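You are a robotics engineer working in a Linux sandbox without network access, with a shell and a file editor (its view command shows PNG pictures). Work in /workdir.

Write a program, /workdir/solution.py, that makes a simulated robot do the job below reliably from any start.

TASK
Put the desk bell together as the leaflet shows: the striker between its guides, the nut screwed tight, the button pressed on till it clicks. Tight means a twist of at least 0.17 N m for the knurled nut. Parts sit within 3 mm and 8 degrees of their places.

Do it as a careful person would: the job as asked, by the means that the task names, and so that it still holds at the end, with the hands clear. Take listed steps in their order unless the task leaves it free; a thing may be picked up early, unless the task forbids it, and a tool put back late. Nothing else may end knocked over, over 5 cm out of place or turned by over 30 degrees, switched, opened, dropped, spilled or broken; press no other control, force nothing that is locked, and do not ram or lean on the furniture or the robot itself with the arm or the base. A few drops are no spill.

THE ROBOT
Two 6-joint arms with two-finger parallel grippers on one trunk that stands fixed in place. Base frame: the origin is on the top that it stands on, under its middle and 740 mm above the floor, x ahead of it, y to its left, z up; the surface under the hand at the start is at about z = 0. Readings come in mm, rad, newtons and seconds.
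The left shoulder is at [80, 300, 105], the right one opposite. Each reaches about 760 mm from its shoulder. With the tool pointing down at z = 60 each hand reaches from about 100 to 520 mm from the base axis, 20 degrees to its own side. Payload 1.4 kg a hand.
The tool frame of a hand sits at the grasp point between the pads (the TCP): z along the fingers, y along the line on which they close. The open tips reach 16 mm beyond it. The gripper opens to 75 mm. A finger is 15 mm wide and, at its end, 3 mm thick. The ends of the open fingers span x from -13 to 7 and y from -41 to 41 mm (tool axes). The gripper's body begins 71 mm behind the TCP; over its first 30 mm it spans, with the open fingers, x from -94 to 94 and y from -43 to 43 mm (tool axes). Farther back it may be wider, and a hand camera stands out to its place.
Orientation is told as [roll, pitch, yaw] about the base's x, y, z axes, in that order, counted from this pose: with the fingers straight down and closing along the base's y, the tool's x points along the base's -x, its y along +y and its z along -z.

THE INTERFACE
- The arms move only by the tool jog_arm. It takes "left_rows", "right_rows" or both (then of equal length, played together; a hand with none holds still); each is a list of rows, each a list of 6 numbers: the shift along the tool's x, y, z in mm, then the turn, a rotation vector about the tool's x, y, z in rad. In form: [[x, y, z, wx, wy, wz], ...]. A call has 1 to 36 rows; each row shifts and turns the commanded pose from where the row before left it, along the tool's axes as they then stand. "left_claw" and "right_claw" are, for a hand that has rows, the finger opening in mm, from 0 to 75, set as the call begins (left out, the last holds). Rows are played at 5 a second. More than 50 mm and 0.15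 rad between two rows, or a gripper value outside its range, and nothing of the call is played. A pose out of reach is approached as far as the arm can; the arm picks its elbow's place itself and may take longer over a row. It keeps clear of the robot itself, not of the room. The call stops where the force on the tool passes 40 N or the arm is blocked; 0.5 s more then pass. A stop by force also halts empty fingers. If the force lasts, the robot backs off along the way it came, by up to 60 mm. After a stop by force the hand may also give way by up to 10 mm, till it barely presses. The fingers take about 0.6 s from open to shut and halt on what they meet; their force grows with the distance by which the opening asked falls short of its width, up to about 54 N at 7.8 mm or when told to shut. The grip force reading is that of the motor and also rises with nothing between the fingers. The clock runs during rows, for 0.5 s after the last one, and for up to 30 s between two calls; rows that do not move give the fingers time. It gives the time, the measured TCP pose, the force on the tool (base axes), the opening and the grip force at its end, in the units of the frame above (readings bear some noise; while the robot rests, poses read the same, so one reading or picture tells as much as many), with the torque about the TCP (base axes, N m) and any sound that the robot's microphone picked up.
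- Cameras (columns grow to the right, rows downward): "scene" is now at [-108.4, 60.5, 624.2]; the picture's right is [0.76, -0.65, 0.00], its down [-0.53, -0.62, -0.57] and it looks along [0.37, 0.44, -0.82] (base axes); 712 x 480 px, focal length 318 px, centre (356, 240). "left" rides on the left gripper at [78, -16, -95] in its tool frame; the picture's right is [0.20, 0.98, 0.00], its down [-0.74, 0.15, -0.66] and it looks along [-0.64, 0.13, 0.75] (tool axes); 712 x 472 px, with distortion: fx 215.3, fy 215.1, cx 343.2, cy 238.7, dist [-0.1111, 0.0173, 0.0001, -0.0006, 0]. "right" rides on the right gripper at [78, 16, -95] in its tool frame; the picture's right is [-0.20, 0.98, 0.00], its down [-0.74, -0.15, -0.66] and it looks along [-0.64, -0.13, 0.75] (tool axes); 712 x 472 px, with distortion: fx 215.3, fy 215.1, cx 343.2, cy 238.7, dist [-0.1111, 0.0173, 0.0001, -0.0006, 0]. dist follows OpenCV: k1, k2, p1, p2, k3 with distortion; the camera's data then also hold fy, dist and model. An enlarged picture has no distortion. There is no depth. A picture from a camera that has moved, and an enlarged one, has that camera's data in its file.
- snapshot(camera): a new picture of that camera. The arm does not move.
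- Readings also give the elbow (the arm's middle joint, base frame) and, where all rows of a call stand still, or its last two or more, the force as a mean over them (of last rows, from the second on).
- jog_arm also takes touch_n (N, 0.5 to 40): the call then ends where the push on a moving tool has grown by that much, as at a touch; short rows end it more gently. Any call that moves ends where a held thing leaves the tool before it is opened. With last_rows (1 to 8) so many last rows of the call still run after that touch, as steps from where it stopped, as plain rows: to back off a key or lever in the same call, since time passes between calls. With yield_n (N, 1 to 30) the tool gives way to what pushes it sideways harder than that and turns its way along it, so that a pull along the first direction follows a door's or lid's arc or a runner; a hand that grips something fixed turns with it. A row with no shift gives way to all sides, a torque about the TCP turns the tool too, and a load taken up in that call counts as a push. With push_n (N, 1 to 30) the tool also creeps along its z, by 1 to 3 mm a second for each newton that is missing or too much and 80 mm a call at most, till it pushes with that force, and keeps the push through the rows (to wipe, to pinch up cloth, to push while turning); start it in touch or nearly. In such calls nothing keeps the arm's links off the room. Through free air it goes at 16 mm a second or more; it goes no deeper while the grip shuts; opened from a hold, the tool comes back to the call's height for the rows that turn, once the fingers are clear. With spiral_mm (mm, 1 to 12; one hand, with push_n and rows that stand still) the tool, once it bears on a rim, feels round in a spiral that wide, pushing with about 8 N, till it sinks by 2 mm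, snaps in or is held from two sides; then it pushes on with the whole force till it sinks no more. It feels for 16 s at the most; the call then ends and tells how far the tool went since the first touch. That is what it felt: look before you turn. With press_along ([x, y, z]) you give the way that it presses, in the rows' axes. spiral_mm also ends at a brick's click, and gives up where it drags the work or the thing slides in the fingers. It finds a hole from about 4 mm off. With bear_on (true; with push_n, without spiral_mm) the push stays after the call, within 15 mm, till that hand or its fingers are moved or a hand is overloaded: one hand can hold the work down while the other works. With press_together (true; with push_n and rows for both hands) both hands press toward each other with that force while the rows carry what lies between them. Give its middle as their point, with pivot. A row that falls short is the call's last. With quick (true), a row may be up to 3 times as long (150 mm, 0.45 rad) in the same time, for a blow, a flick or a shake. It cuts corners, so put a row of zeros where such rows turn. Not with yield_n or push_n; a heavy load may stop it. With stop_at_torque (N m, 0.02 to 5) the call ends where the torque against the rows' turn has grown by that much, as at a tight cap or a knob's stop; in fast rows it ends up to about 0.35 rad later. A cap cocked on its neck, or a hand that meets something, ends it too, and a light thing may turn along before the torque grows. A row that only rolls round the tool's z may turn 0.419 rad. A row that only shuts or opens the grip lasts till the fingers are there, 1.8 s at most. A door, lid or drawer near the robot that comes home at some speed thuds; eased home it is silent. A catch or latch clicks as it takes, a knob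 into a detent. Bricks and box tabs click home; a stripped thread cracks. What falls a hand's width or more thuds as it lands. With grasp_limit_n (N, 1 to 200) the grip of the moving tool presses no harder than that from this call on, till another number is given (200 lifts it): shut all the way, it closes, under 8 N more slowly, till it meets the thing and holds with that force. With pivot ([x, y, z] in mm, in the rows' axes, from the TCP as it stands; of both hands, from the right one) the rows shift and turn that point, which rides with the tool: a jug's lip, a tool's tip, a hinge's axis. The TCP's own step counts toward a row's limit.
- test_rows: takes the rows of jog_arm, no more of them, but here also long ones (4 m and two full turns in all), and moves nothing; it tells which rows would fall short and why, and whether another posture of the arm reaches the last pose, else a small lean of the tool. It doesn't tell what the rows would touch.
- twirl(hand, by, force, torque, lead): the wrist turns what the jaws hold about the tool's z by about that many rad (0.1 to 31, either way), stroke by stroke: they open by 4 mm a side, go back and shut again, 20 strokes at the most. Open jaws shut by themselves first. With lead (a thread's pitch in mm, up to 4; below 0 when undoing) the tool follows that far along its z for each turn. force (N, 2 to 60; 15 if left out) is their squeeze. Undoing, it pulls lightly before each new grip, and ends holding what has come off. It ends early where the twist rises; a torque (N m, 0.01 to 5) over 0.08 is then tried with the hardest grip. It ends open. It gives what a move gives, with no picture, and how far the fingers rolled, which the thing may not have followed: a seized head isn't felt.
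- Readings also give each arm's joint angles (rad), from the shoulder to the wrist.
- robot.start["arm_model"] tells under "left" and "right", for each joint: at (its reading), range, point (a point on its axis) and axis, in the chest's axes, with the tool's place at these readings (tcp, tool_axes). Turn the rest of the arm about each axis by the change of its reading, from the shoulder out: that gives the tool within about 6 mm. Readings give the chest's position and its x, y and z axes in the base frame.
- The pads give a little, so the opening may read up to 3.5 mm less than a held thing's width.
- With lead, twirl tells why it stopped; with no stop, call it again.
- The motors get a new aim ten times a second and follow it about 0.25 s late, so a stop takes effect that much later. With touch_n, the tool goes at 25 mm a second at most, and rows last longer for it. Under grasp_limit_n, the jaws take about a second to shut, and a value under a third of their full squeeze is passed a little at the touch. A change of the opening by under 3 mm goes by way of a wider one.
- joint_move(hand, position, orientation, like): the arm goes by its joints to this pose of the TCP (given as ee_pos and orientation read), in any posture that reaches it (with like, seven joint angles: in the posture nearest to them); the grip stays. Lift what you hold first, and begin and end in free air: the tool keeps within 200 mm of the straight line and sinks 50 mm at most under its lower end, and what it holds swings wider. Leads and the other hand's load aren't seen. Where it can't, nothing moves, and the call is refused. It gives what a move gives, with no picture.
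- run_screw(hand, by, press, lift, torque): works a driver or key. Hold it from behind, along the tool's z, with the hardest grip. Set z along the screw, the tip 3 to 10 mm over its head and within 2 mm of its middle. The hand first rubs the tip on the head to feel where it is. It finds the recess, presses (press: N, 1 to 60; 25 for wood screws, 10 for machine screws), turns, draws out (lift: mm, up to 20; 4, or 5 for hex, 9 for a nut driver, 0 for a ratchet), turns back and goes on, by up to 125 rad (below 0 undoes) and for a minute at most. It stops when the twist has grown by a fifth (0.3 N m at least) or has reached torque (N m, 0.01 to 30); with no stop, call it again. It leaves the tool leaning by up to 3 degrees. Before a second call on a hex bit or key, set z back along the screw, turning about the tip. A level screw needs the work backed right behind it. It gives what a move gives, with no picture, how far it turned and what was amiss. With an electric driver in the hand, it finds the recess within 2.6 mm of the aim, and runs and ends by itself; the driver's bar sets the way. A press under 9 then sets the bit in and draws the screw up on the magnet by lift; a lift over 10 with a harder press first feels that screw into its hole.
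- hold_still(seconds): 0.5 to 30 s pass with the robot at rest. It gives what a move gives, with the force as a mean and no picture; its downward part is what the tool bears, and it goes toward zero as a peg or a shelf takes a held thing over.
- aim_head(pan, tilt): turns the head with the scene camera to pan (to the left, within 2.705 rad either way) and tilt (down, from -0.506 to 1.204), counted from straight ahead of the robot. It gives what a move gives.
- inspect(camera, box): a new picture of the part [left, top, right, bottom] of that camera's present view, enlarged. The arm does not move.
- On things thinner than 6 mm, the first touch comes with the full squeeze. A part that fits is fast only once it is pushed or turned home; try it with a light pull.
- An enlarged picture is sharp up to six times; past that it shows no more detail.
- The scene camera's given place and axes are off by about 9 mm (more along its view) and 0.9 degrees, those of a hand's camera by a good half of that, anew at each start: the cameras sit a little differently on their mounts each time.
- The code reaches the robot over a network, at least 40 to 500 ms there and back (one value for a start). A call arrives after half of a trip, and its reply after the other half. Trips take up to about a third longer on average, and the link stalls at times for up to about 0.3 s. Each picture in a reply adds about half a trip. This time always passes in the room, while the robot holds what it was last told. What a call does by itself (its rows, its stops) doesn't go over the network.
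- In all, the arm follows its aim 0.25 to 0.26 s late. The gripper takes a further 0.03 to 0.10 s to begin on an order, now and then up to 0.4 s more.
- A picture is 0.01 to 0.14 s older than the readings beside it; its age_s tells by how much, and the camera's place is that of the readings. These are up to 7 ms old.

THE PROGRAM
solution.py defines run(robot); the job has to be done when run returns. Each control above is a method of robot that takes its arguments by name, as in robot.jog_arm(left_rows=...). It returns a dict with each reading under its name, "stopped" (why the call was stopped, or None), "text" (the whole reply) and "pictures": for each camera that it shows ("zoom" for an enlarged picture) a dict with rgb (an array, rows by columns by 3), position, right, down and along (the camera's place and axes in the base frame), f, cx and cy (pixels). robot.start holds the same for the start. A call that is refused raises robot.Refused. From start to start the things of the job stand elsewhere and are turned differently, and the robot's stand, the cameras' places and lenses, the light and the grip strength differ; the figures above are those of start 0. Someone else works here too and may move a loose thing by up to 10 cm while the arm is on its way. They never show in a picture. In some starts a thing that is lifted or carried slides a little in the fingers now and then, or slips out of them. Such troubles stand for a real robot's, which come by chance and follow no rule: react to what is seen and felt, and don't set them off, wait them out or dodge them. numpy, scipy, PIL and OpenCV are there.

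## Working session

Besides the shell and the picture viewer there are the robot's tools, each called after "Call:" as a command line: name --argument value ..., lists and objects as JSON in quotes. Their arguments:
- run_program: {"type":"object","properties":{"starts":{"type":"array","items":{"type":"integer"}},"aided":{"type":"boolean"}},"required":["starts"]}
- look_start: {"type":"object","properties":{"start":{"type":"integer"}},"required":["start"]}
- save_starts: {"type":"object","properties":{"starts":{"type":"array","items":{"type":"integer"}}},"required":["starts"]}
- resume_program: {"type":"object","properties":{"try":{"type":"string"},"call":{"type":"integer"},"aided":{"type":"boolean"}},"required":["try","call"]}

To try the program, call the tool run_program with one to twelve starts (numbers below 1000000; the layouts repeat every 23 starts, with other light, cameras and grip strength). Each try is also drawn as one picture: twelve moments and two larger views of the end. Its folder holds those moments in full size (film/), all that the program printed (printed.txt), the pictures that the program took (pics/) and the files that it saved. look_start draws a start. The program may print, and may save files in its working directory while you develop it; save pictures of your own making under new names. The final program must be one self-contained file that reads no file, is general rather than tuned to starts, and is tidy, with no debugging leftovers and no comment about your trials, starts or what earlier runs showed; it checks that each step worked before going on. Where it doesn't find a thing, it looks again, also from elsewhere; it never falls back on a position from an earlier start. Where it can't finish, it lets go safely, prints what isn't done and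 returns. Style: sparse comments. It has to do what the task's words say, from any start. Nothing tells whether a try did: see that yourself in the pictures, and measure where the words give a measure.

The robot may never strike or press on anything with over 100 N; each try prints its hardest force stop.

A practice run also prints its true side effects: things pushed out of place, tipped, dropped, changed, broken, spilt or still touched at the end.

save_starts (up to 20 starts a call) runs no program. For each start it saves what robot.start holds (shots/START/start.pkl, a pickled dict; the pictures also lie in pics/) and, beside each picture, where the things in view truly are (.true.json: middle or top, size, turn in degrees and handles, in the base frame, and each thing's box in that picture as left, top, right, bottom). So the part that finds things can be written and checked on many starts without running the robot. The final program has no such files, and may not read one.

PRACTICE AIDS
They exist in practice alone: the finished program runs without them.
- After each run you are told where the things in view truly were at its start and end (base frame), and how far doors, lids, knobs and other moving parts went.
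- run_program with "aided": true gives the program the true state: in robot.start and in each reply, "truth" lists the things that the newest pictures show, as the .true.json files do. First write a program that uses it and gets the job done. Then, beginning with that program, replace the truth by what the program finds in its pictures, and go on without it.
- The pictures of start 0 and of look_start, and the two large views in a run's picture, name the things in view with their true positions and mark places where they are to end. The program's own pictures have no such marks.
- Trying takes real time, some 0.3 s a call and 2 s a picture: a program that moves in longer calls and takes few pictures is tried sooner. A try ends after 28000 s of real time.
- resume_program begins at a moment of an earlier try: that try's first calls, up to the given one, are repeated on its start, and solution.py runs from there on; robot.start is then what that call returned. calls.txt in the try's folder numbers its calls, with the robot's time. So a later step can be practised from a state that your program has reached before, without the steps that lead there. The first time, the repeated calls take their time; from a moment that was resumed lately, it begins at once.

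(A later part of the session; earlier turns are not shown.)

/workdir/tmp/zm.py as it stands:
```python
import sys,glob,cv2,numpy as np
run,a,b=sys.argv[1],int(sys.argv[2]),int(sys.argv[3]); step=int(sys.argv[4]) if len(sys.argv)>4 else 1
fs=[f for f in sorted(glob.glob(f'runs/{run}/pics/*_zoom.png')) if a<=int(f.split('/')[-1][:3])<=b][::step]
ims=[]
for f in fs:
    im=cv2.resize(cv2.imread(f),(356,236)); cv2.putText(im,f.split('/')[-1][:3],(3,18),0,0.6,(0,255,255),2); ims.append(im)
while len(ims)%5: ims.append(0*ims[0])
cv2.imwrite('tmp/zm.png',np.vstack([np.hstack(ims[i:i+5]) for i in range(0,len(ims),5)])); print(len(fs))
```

View /workdir/tmp/zm_a.png

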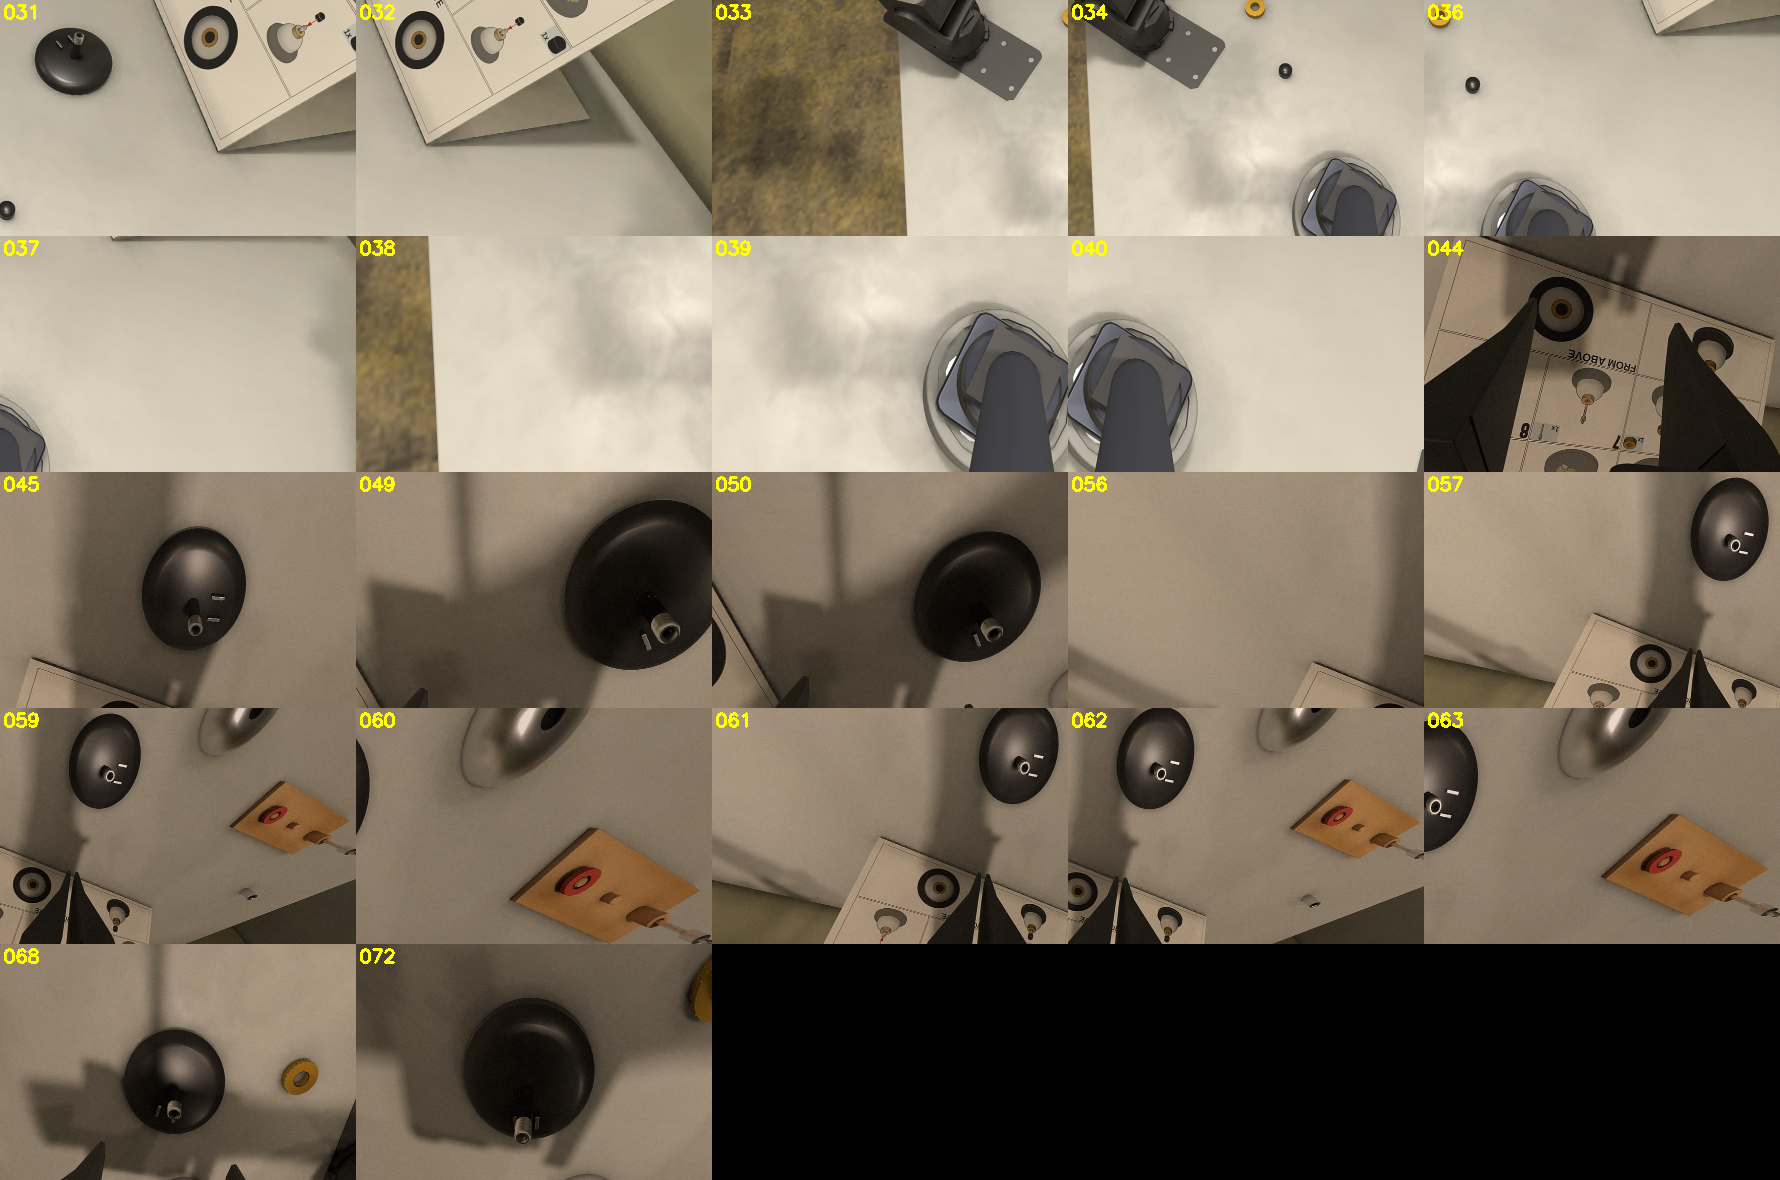

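View /workdir/tmp/zm.png

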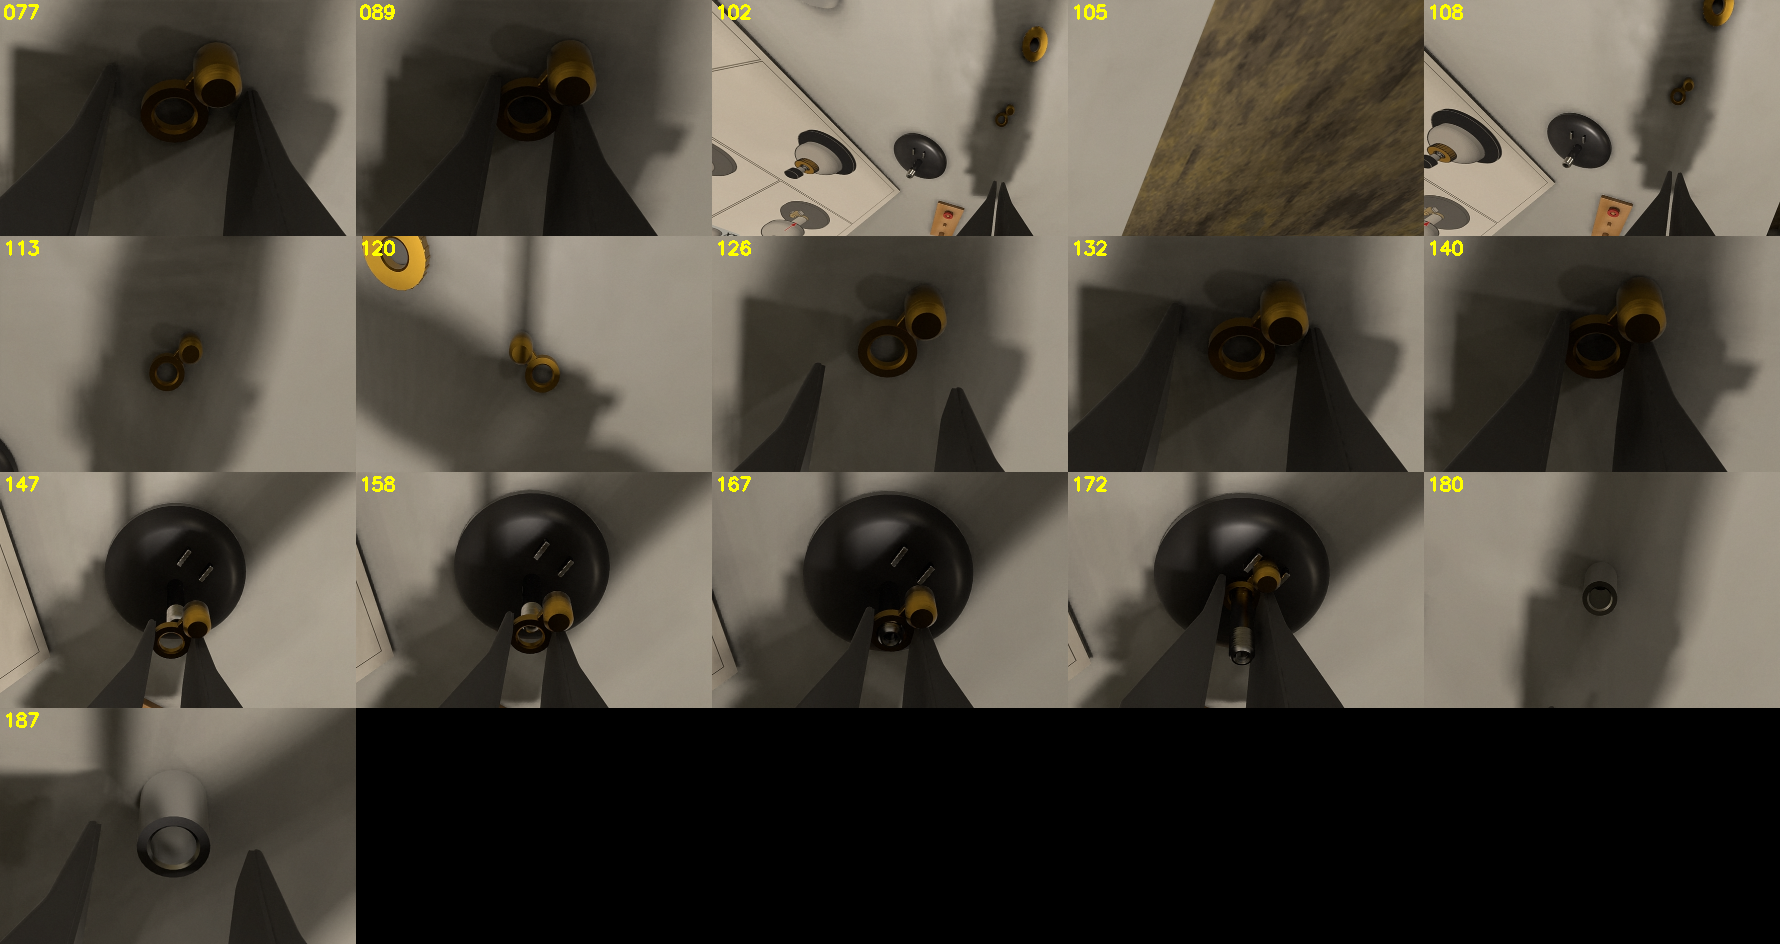

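Call:
run_program --starts '[2033,2034,2035,2036,2037,2038,2025,2026,2027,2028,2029,2030]'

```text
start 2033: the program ran to its end; ended at 714 s after 494 calls; force stops 0; side effects: none; picture: runs/079_start2033/film.png
truly, at the start (base frame, mm): bell foot middle [200.0, 138.0, 28.0], turned 132.0 degrees; bell spacer middle [318.0, 335.0, 11.0], turned -152.0 degrees; fibre washer middle [384.0, 278.0, 16.0], turned -132.0 degrees; bell gong middle [287.0, 236.0, 14.0], turned -117.0 degrees; bell plunger middle [450.0, 352.0, 36.0], turned -132.0 degrees; knurled nut middle [147.0, 216.0, 5.0], turned -34.0 degrees; bell button middle [107.0, 28.0, 6.0], turned 168.0 degrees; bell parts board middle [417.0, 315.0, 13.0], turned -132.0 degrees; bell leaflet middle [368.0, -33.0, 133.0], turned -138.0 degrees
truly, at the end (base frame, mm): bell foot middle [208.0, 121.0, 28.0], turned 133.0 degrees; bell spacer middle [207.0, 122.0, 28.0], turned -124.0 degrees; fibre washer middle [207.0, 121.0, 41.0], turned -95.0 degrees; bell gong middle [207.0, 122.0, 31.0], turned -70.0 degrees; bell plunger middle [207.0, 122.0, 48.0], turned 85.0 degrees; knurled nut middle [208.0, 121.0, 50.0], turned 166.0 degrees; bell button middle [207.0, 121.0, 75.0], turned -68.0 degrees; bell leaflet middle [368.0, -33.0, 133.0], turned -138.0 degrees; bell parts board middle [420.0, 316.0, 13.0], turned -133.0 degrees
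The bell is together: nut tight, button clicked home.

start 2034: the program ran to its end; ended at 815 s after 610 calls; force stops 0; side effects: none; picture: runs/079_start2034/film.png
truly, at the start (base frame, mm): bell foot middle [235.0, 174.0, 28.0], turned -118.0 degrees; bell striker middle [172.0, 316.0, 8.0], turned -123.0 degrees; bell spacer middle [140.0, 221.0, 11.0], turned 76.0 degrees; fibre washer middle [412.0, 274.0, 16.0], turned -108.0 degrees; bell gong middle [170.0, 70.0, 14.0], turned -14.0 degrees; bell plunger middle [442.0, 368.0, 36.0], turned -108.0 degrees; knurled nut middle [80.0, 136.0, 5.0], turned 11.0 degrees; bell button middle [23.0, 166.0, 6.0], turned -121.0 degrees; bell parts board middle [427.0, 321.0, 13.0], turned -108.0 degrees; bell leaflet middle [445.0, 30.0, 133.0], turned -123.0 degrees
truly, at the end (base frame, mm): bell foot middle [233.0, 174.0, 28.0], turned -119.0 degrees; fibre washer middle [233.0, 174.0, 41.0], turned -81.0 degrees; bell gong middle [234.0, 174.0, 31.0], turned 104.0 degrees; bell plunger middle [233.0, 175.0, 48.0], turned 135.0 degrees; knurled nut middle [233.0, 174.0, 50.0], turned 110.0 degrees; bell button middle [233.0, 175.0, 75.0], turned -108.0 degrees; bell leaflet middle [445.0, 30.0, 133.0], turned -123.0 degrees; bell parts board middle [428.0, 322.0, 13.0], turned -108.0 degrees
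The gong has slipped out of the fingers.
The bell is together: nut tight, button clicked home.

start 2035: the program ran to its end; ended at 760 s after 559 calls; force stops 0; side effects: none; picture: runs/079_start2035/film.png
truly, at the start (base frame, mm): bell foot middle [421.0, 333.0, 28.0], turned -166.0 degrees; bell striker middle [278.0, 403.0, 8.0], turned -177.0 degrees; bell spacer middle [422.0, 522.0, 11.0], turned -174.0 degrees; fibre washer middle [528.0, 430.0, 16.0], turned -168.0 degrees; bell gong middle [289.0, 193.0, 14.0], turned 55.0 degrees; bell plunger middle [625.0, 449.0, 36.0], turned -168.0 degrees; knurled nut middle [212.0, 389.0, 5.0], turned -33.0 degrees; bell button middle [166.0, 196.0, 6.0], turned -71.0 degrees; bell leaflet middle [470.0, 96.0, 133.0], turned -129.0 degrees; bell parts board middle [577.0, 440.0, 13.0], turned -168.0 degrees
truly, at the end (base frame, mm): bell foot middle [419.0, 332.0, 28.0], turned -168.0 degrees; bell striker middle [412.0, 331.0, 20.0], turned -169.0 degrees; bell spacer middle [419.0, 332.0, 28.0], turned -157.0 degrees; fibre washer middle [420.0, 332.0, 41.0], turned 88.0 degrees; bell gong middle [419.0, 333.0, 31.0], turned 150.0 degrees; bell plunger middle [419.0, 332.0, 48.0], turned 134.0 degrees; knurled nut middle [419.0, 332.0, 50.0], turned 0.0 degrees; bell button middle [419.0, 333.0, 75.0], turned 29.0 degrees; bell leaflet middle [470.0, 96.0, 133.0], turned -129.0 degrees; bell parts board middle [577.0, 440.0, 13.0], turned -168.0 degrees
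The bell is together: nut tight, button clicked home.

start 2036: the program ran to its end; ended at 975 s after 542 calls; force stops 0; side effects: none; picture: runs/079_start2036/film.png
truly, at the start (base frame, mm): bell foot middle [285.0, 145.0, 28.0], turned 62.0 degrees; bell striker middle [249.0, 495.0, 8.0], turned 167.0 degrees; bell spacer middle [583.0, 450.0, 11.0], turned 129.0 degrees; fibre washer middle [384.0, 399.0, 16.0], turned -129.0 degrees; bell gong middle [259.0, 322.0, 14.0], turned 5.0 degrees; bell plunger middle [447.0, 476.0, 36.0], turned -129.0 degrees; knurled nut middle [151.0, 196.0, 5.0], turned -159.0 degrees; bell button middle [101.0, 123.0, 6.0], turned 105.0 degrees; bell parts board middle [416.0, 438.0, 13.0], turned -129.0 degrees; bell leaflet middle [485.0, 40.0, 133.0], turned -139.0 degrees
truly, at the end (base frame, mm): bell foot middle [285.0, 145.0, 28.0], turned 59.0 degrees; bell striker middle [289.0, 152.0, 20.0], turned 55.0 degrees; bell spacer middle [284.0, 146.0, 28.0], turned -5.0 degrees; bell gong middle [285.0, 146.0, 31.0], turned -164.0 degrees; bell plunger middle [285.0, 145.0, 48.0], turned -101.0 degrees; knurled nut middle [285.0, 145.0, 50.0], turned 66.0 degrees; bell button middle [285.0, 145.0, 75.0], turned 43.0 degrees; bell leaflet middle [485.0, 40.0, 133.0], turned -139.0 degrees; bell parts board middle [416.0, 438.0, 13.0], turned -129.0 degrees
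The striker has slipped out of the fingers.
The bell is together: nut tight, button clicked home.

start 2037: the program ran to its end; ended at 794 s after 534 calls; force stops 0; side effects: none; picture: runs/079_start2037/film.png
truly, at the start (base frame, mm): bell foot middle [229.0, 451.0, 28.0], turned 60.0 degrees; bell striker middle [348.0, 485.0, 8.0], turned -7.0 degrees; bell spacer middle [418.0, 269.0, 11.0], turned -23.0 degrees; bell gong middle [372.0, 354.0, 14.0], turned -14.0 degrees; bell plunger middle [468.0, 630.0, 36.0], turned -103.0 degrees; knurled nut middle [229.0, 332.0, 5.0], turned 110.0 degrees; bell button middle [190.0, 258.0, 6.0], turned 109.0 degrees; bell parts board middle [456.0, 582.0, 13.0], turned -103.0 degrees
truly, at the end (base frame, mm): bell foot middle [228.0, 450.0, 28.0], turned 58.0 degrees; bell spacer middle [227.0, 449.0, 28.0], turned 109.0 degrees; bell gong middle [228.0, 449.0, 31.0], turned 105.0 degrees; bell plunger middle [228.0, 449.0, 48.0], turned -175.0 degrees; knurled nut middle [228.0, 450.0, 50.0], turned -166.0 degrees; bell button middle [228.0, 449.0, 75.0], turned -137.0 degrees; bell parts board middle [458.0, 582.0, 13.0], turned -104.0 degrees
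The bell is together: nut tight, button clicked home.

start 2038: the program ran to its end; ended at 812 s after 617 calls; force stops 0; side effects: none; picture: runs/079_start2038/film.png
truly, at the start (base frame, mm): bell foot middle [112.0, 118.0, 28.0], turned -159.0 degrees; bell striker middle [1.0, 240.0, 8.0], turned 149.0 degrees; bell spacer middle [103.0, 468.0, 11.0], turned 17.0 degrees; fibre washer middle [244.0, 266.0, 16.0], turned -74.0 degrees; bell gong middle [224.0, 23.0, 14.0], turned 39.0 degrees; bell plunger middle [217.0, 362.0, 36.0], turned -74.0 degrees; knurled nut middle [143.0, 23.0, 5.0], turned 119.0 degrees; bell button middle [101.0, -37.0, 6.0], turned 113.0 degrees; bell leaflet middle [436.0, 237.0, 133.0], turned -101.0 degrees; bell parts board middle [230.0, 315.0, 13.0], turned -74.0 degrees; printer hood middle [215.0, -550.0, 40.0], turned -90.0 degrees
truly, at the end (base frame, mm): bell foot middle [113.0, 117.0, 28.0], turned -162.0 degrees; fibre washer middle [112.0, 118.0, 41.0], turned -73.0 degrees; bell gong middle [112.0, 118.0, 31.0], turned 93.0 degrees; bell plunger middle [113.0, 118.0, 48.0], turned -80.0 degrees; knurled nut middle [113.0, 117.0, 50.0], turned -175.0 degrees; bell button middle [113.0, 117.0, 75.0], turned -81.0 degrees; printer hood middle [215.0, -550.0, 40.0], turned -90.0 degrees; bell parts board middle [232.0, 315.0, 13.0], turned -75.0 degrees; bell leaflet middle [436.0, 237.0, 133.0], turned -101.0 degrees
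The bell is together: nut tight, button clicked home.

start 2025: the program ran to its end; ended at 829 s after 512 calls; force stops 0; side effects: none; picture: runs/079_start2025/film.png
truly, at the start (base frame, mm): bell foot middle [280.0, 373.0, 28.0], turned -81.0 degrees; bell striker middle [419.0, 412.0, 8.0], turned 60.0 degrees; bell spacer middle [530.0, 391.0, 11.0], turned -171.0 degrees; bell gong middle [242.0, 221.0, 14.0], turned 153.0 degrees; knurled nut middle [311.0, 278.0, 5.0], turned -50.0 degrees; bell button middle [144.0, 317.0, 6.0], turned -152.0 degrees; bell parts board middle [534.0, 515.0, 13.0], turned -152.0 degrees
truly, at the end (base frame, mm): bell foot middle [279.0, 374.0, 28.0], turned -84.0 degrees; bell striker middle [280.0, 366.0, 20.0], turned -86.0 degrees; bell gong middle [279.0, 375.0, 31.0], turned -86.0 degrees; knurled nut middle [279.0, 374.0, 50.0], turned 52.0 degrees; bell button middle [280.0, 374.0, 75.0], turned -80.0 degrees; bell parts board middle [536.0, 515.0, 13.0], turned -152.0 degrees; bell leaflet middle [606.0, 225.0, 133.0], turned -130.0 degrees
The bell is together: nut tight, button clicked home.

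start 2026: the program ran to its end; ended at 733 s after 498 calls; force stops 0; side effects: none; picture: runs/079_start2026/film.png
truly, at the start (base frame, mm): bell foot middle [413.0, 333.0, 28.0], turned 160.0 degrees; bell striker middle [418.0, 502.0, 8.0], turned -34.0 degrees; bell spacer middle [273.0, 352.0, 11.0], turned 157.0 degrees; fibre washer middle [490.0, 439.0, 16.0], turned -155.0 degrees; bell gong middle [307.0, 270.0, 14.0], turned -77.0 degrees; bell plunger middle [581.0, 480.0, 36.0], turned -155.0 degrees; knurled nut middle [230.0, 397.0, 5.0], turned -108.0 degrees; bell button middle [128.0, 243.0, 6.0], turned -107.0 degrees; bell parts board middle [536.0, 460.0, 13.0], turned -155.0 degrees
truly, at the end (base frame, mm): bell foot middle [412.0, 333.0, 28.0], turned 157.0 degrees; bell striker middle [406.0, 336.0, 20.0], turned 154.0 degrees; bell spacer middle [412.0, 332.0, 28.0], turned -137.0 degrees; bell gong middle [412.0, 333.0, 31.0], turned -29.0 degrees; bell plunger middle [412.0, 333.0, 48.0], turned -96.0 degrees; knurled nut middle [412.0, 333.0, 50.0], turned -73.0 degrees; bell button middle [413.0, 332.0, 75.0], turned 166.0 degrees; bell leaflet middle [563.0, 134.0, 133.0], turned -130.0 degrees; bell parts board middle [535.0, 459.0, 13.0], turned -155.0 degrees
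The bell is together: nut tight, button clicked home.

start 2027: the program ran to its end; ended at 779 s after 554 calls; force stops 0; side effects: none; picture: runs/079_start2027/film.png
truly, at the start (base frame, mm): bell foot middle [350.0, 391.0, 28.0], turned -56.0 degrees; bell striker middle [315.0, 533.0, 8.0], turned -163.0 degrees; bell spacer middle [429.0, 475.0, 11.0], turned 80.0 degrees; fibre washer middle [512.0, 432.0, 16.0], turned -124.0 degrees; bell gong middle [239.0, 451.0, 14.0], turned 44.0 degrees; bell plunger middle [568.0, 514.0, 36.0], turned -124.0 degrees; knurled nut middle [269.0, 256.0, 5.0], turned -170.0 degrees; bell button middle [171.0, 179.0, 6.0], turned 106.0 degrees; bell parts board middle [540.0, 473.0, 13.0], turned -124.0 degrees
truly, at the end (base frame, mm): bell foot middle [348.0, 391.0, 28.0], turned -60.0 degrees; bell gong middle [348.0, 391.0, 31.0], turned -141.0 degrees; bell plunger middle [347.0, 391.0, 48.0], turned -56.0 degrees; knurled nut middle [348.0, 391.0, 50.0], turned -23.0 degrees; bell button middle [347.0, 391.0, 75.0], turned 54.0 degrees; bell leaflet middle [587.0, 264.0, 133.0], turned -129.0 degrees; bell parts board middle [540.0, 474.0, 13.0], turned -124.0 degrees
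The bell is together: nut tight, button clicked home.

start 2028: the program ran to its end; ended at 705 s after 534 calls; force stops 0; side effects: none; picture: runs/079_start2028/film.png
truly, at the start (base frame, mm): bell foot middle [406.0, 314.0, 28.0], turned 146.0 degrees; bell striker middle [445.0, 419.0, 8.0], turned -57.0 degrees; bell spacer middle [330.0, 610.0, 11.0], turned 2.0 degrees; bell gong middle [266.0, 244.0, 14.0], turned -13.0 degrees; knurled nut middle [224.0, 367.0, 5.0], turned 73.0 degrees; bell button middle [109.0, 219.0, 6.0], turned 23.0 degrees; bell leaflet middle [631.0, 203.0, 133.0], turned -133.0 degrees; bell parts board middle [557.0, 476.0, 13.0], turned -118.0 degrees
truly, at the end (base frame, mm): bell foot middle [405.0, 314.0, 28.0], turned 143.0 degrees; bell striker middle [399.0, 318.0, 20.0], turned 140.0 degrees; bell spacer middle [405.0, 314.0, 28.0], turned 42.0 degrees; bell gong middle [406.0, 314.0, 31.0], turned 57.0 degrees; knurled nut middle [405.0, 314.0, 50.0], turned 105.0 degrees; bell button middle [405.0, 314.0, 75.0], turned -57.0 degrees; bell leaflet middle [631.0, 203.0, 133.0], turned -133.0 degrees; bell parts board middle [559.0, 477.0, 13.0], turned -119.0 degrees
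The bell is together: nut tight, button clicked home.

start 2029: the program ran to its end; ended at 915 s after 531 calls; force stops 0; side effects: none; picture: runs/079_start2029/film.png
truly, at the start (base frame, mm): bell foot middle [257.0, 363.0, 28.0], turned -12.0 degrees; bell striker middle [418.0, 524.0, 8.0], turned 160.0 degrees; bell spacer middle [468.0, 331.0, 11.0], turned -111.0 degrees; fibre washer middle [541.0, 447.0, 16.0], turned -112.0 degrees; bell gong middle [394.0, 283.0, 14.0], turned -27.0 degrees; bell plunger middle [578.0, 539.0, 36.0], turned -112.0 degrees; knurled nut middle [209.0, 231.0, 5.0], turned -144.0 degrees; bell button middle [137.0, 335.0, 6.0], turned 11.0 degrees; bell parts board middle [559.0, 494.0, 13.0], turned -112.0 degrees
truly, at the end (base frame, mm): bell foot middle [256.0, 363.0, 28.0], turned -13.0 degrees; bell striker middle [263.0, 361.0, 20.0], turned -16.0 degrees; bell gong middle [256.0, 363.0, 31.0], turned 76.0 degrees; bell plunger middle [256.0, 363.0, 48.0], turned 179.0 degrees; knurled nut middle [256.0, 363.0, 50.0], turned -50.0 degrees; bell button middle [256.0, 363.0, 75.0], turned -143.0 degrees; bell parts board middle [558.0, 494.0, 13.0], turned -111.0 degrees; bell leaflet middle [607.0, 212.0, 133.0], turned -121.0 degrees
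The bell is together: nut tight, button clicked home.

start 2030: the program ran to its end; ended at 772 s after 499 calls; force stops 0; side effects: none; picture: runs/079_start2030/film.png
truly, at the start (base frame, mm): bell foot middle [262.0, 364.0, 28.0], turned 149.0 degrees; bell striker middle [441.0, 408.0, 8.0], turned 125.0 degrees; bell spacer middle [336.0, 428.0, 11.0], turned -52.0 degrees; fibre washer middle [478.0, 504.0, 16.0], turned -102.0 degrees; bell gong middle [416.0, 307.0, 14.0], turned 150.0 degrees; bell plunger middle [500.0, 601.0, 36.0], turned -102.0 degrees; knurled nut middle [300.0, 237.0, 5.0], turned -137.0 degrees; bell button middle [154.0, 204.0, 6.0], turned -72.0 degrees; bell leaflet middle [553.0, 121.0, 133.0], turned -132.0 degrees; bell parts board middle [488.0, 553.0, 13.0], turned -102.0 degrees
truly, at the end (base frame, mm): bell foot middle [262.0, 365.0, 28.0], turned 147.0 degrees; bell striker middle [255.0, 369.0, 20.0], turned 142.0 degrees; bell spacer middle [261.0, 365.0, 28.0], turned -161.0 degrees; fibre washer middle [262.0, 364.0, 41.0], turned 138.0 degrees; bell gong middle [262.0, 365.0, 31.0], turned 34.0 degrees; bell plunger middle [262.0, 365.0, 48.0], turned 171.0 degrees; knurled nut middle [262.0, 365.0, 50.0], turned 137.0 degrees; bell button middle [262.0, 365.0, 75.0], turned -150.0 degrees; bell parts board middle [488.0, 553.0, 13.0], turned -103.0 degrees; bell leaflet middle [553.0, 121.0, 133.0], turned -132.0 degrees
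The bell is together: nut tight, button clicked home.
```

```bash
cd /workdir && cmp solution.py runs/079_start2030/solution.py && cmp solution.py runs/078_start1028/solution.py && echo "same file"; grep -n hold_still runs/079_start2034/calls.txt runs/079_start2036/calls.txt | head; ./py tmp/zm.py 079_start2036 75 200 3 && cp tmp/zm.png tmp/zm_a.png; ./py tmp/zm.py 079_start2034 215 360 3 && python -c "
import cv2,numpy as np
cv2.imwrite('/workdir/tmp/zm_b.png',np.vstack([cv2.imread('/workdir/tmp/zm_a.png'),cv2.imread('/workdir/tmp/zm.png')]))"
```

```text
same file
runs/079_start2034/calls.txt:132:132 172.8 s hold_still
runs/079_start2034/calls.txt:221:221 286.2 s hold_still
runs/079_start2034/calls.txt:544:544 734.7 s hold_still
runs/079_start2036/calls.txt:81:81 143.4 s hold_still
runs/079_start2036/calls.txt:162:162 298.5 s hold_still
12
15
```

View /workdir/tmp/zm_b.png

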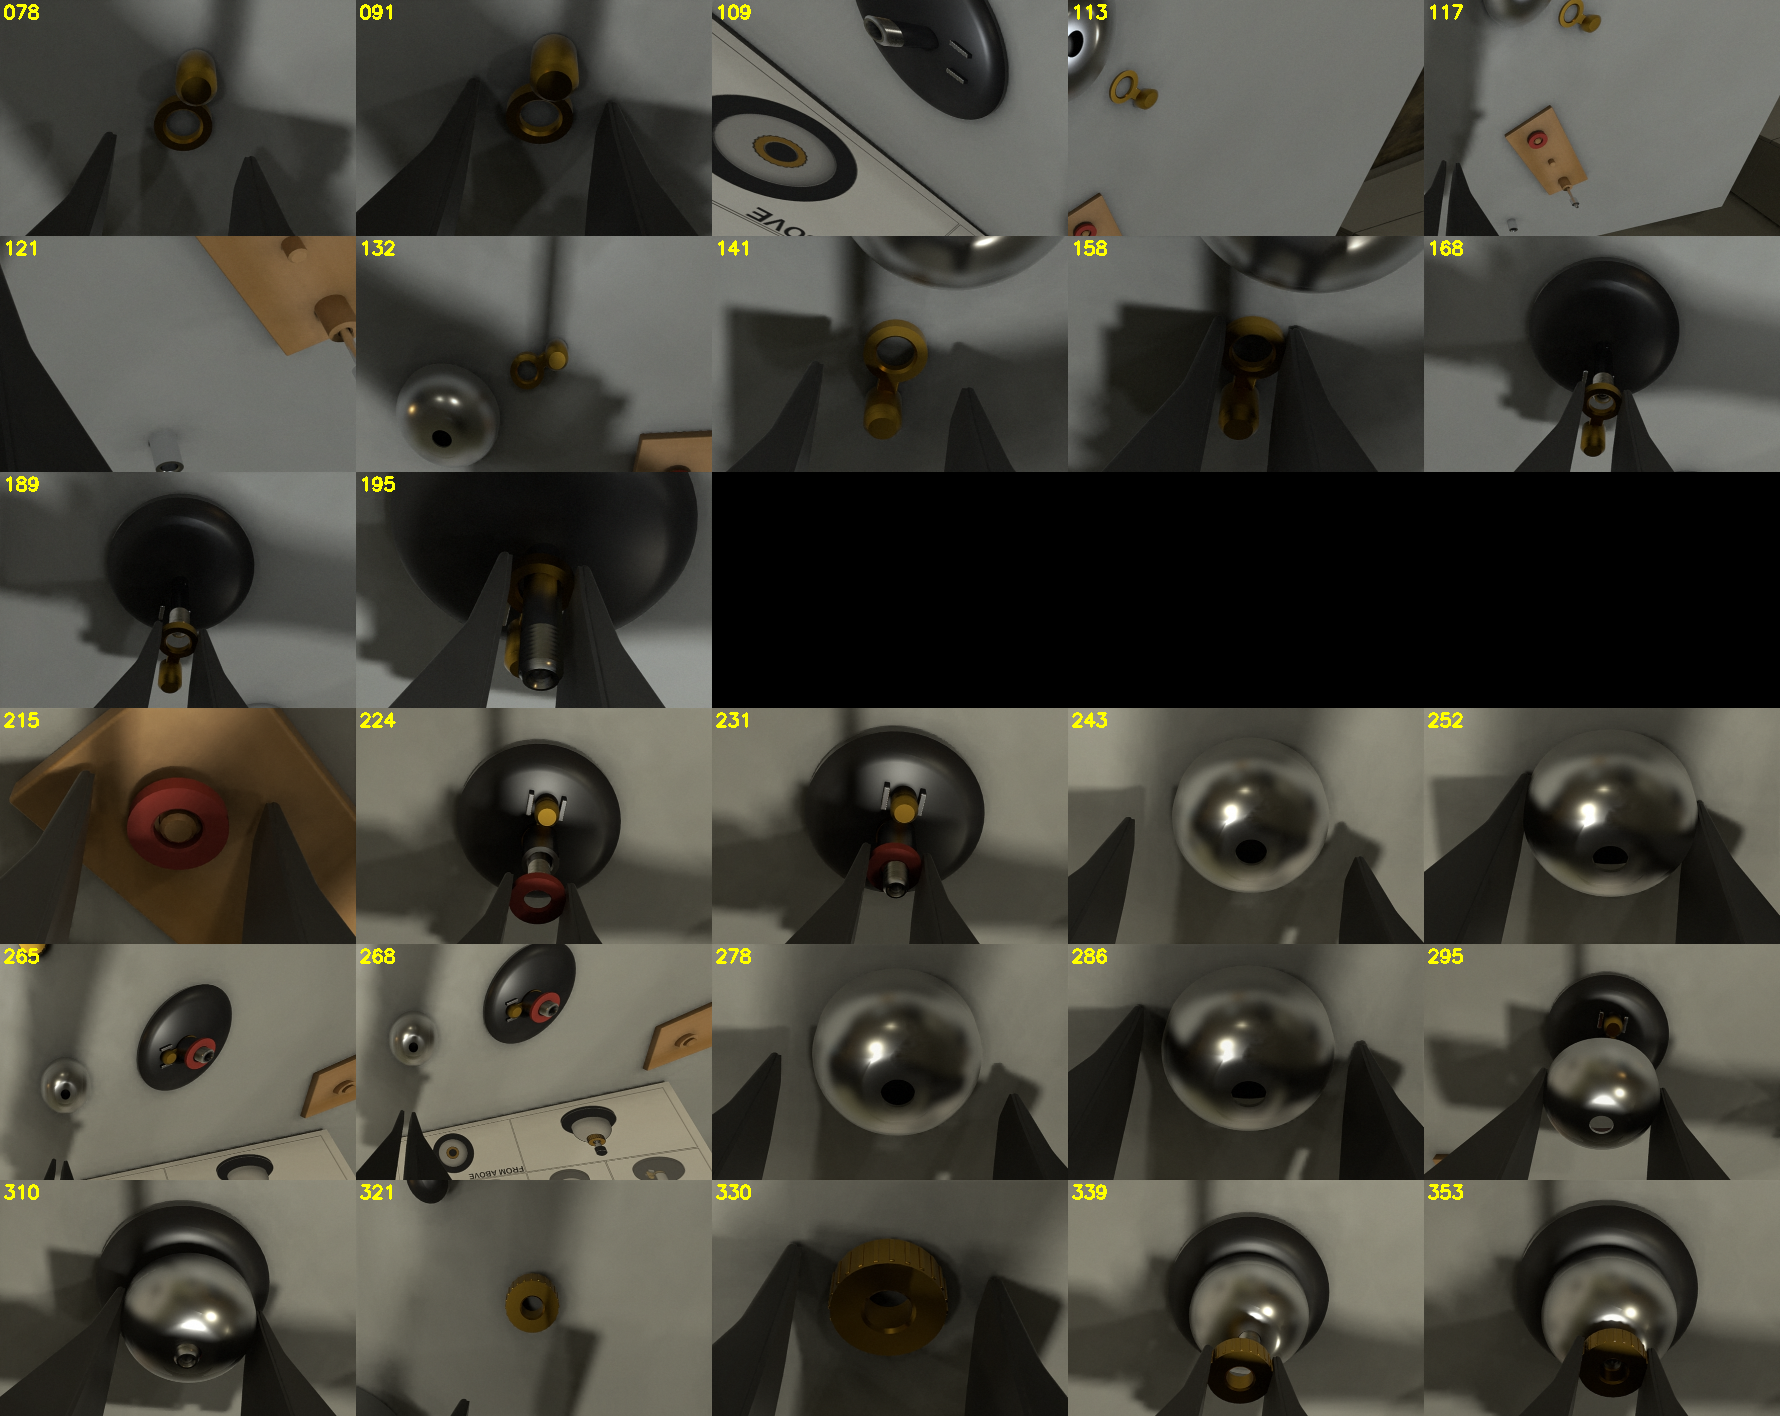

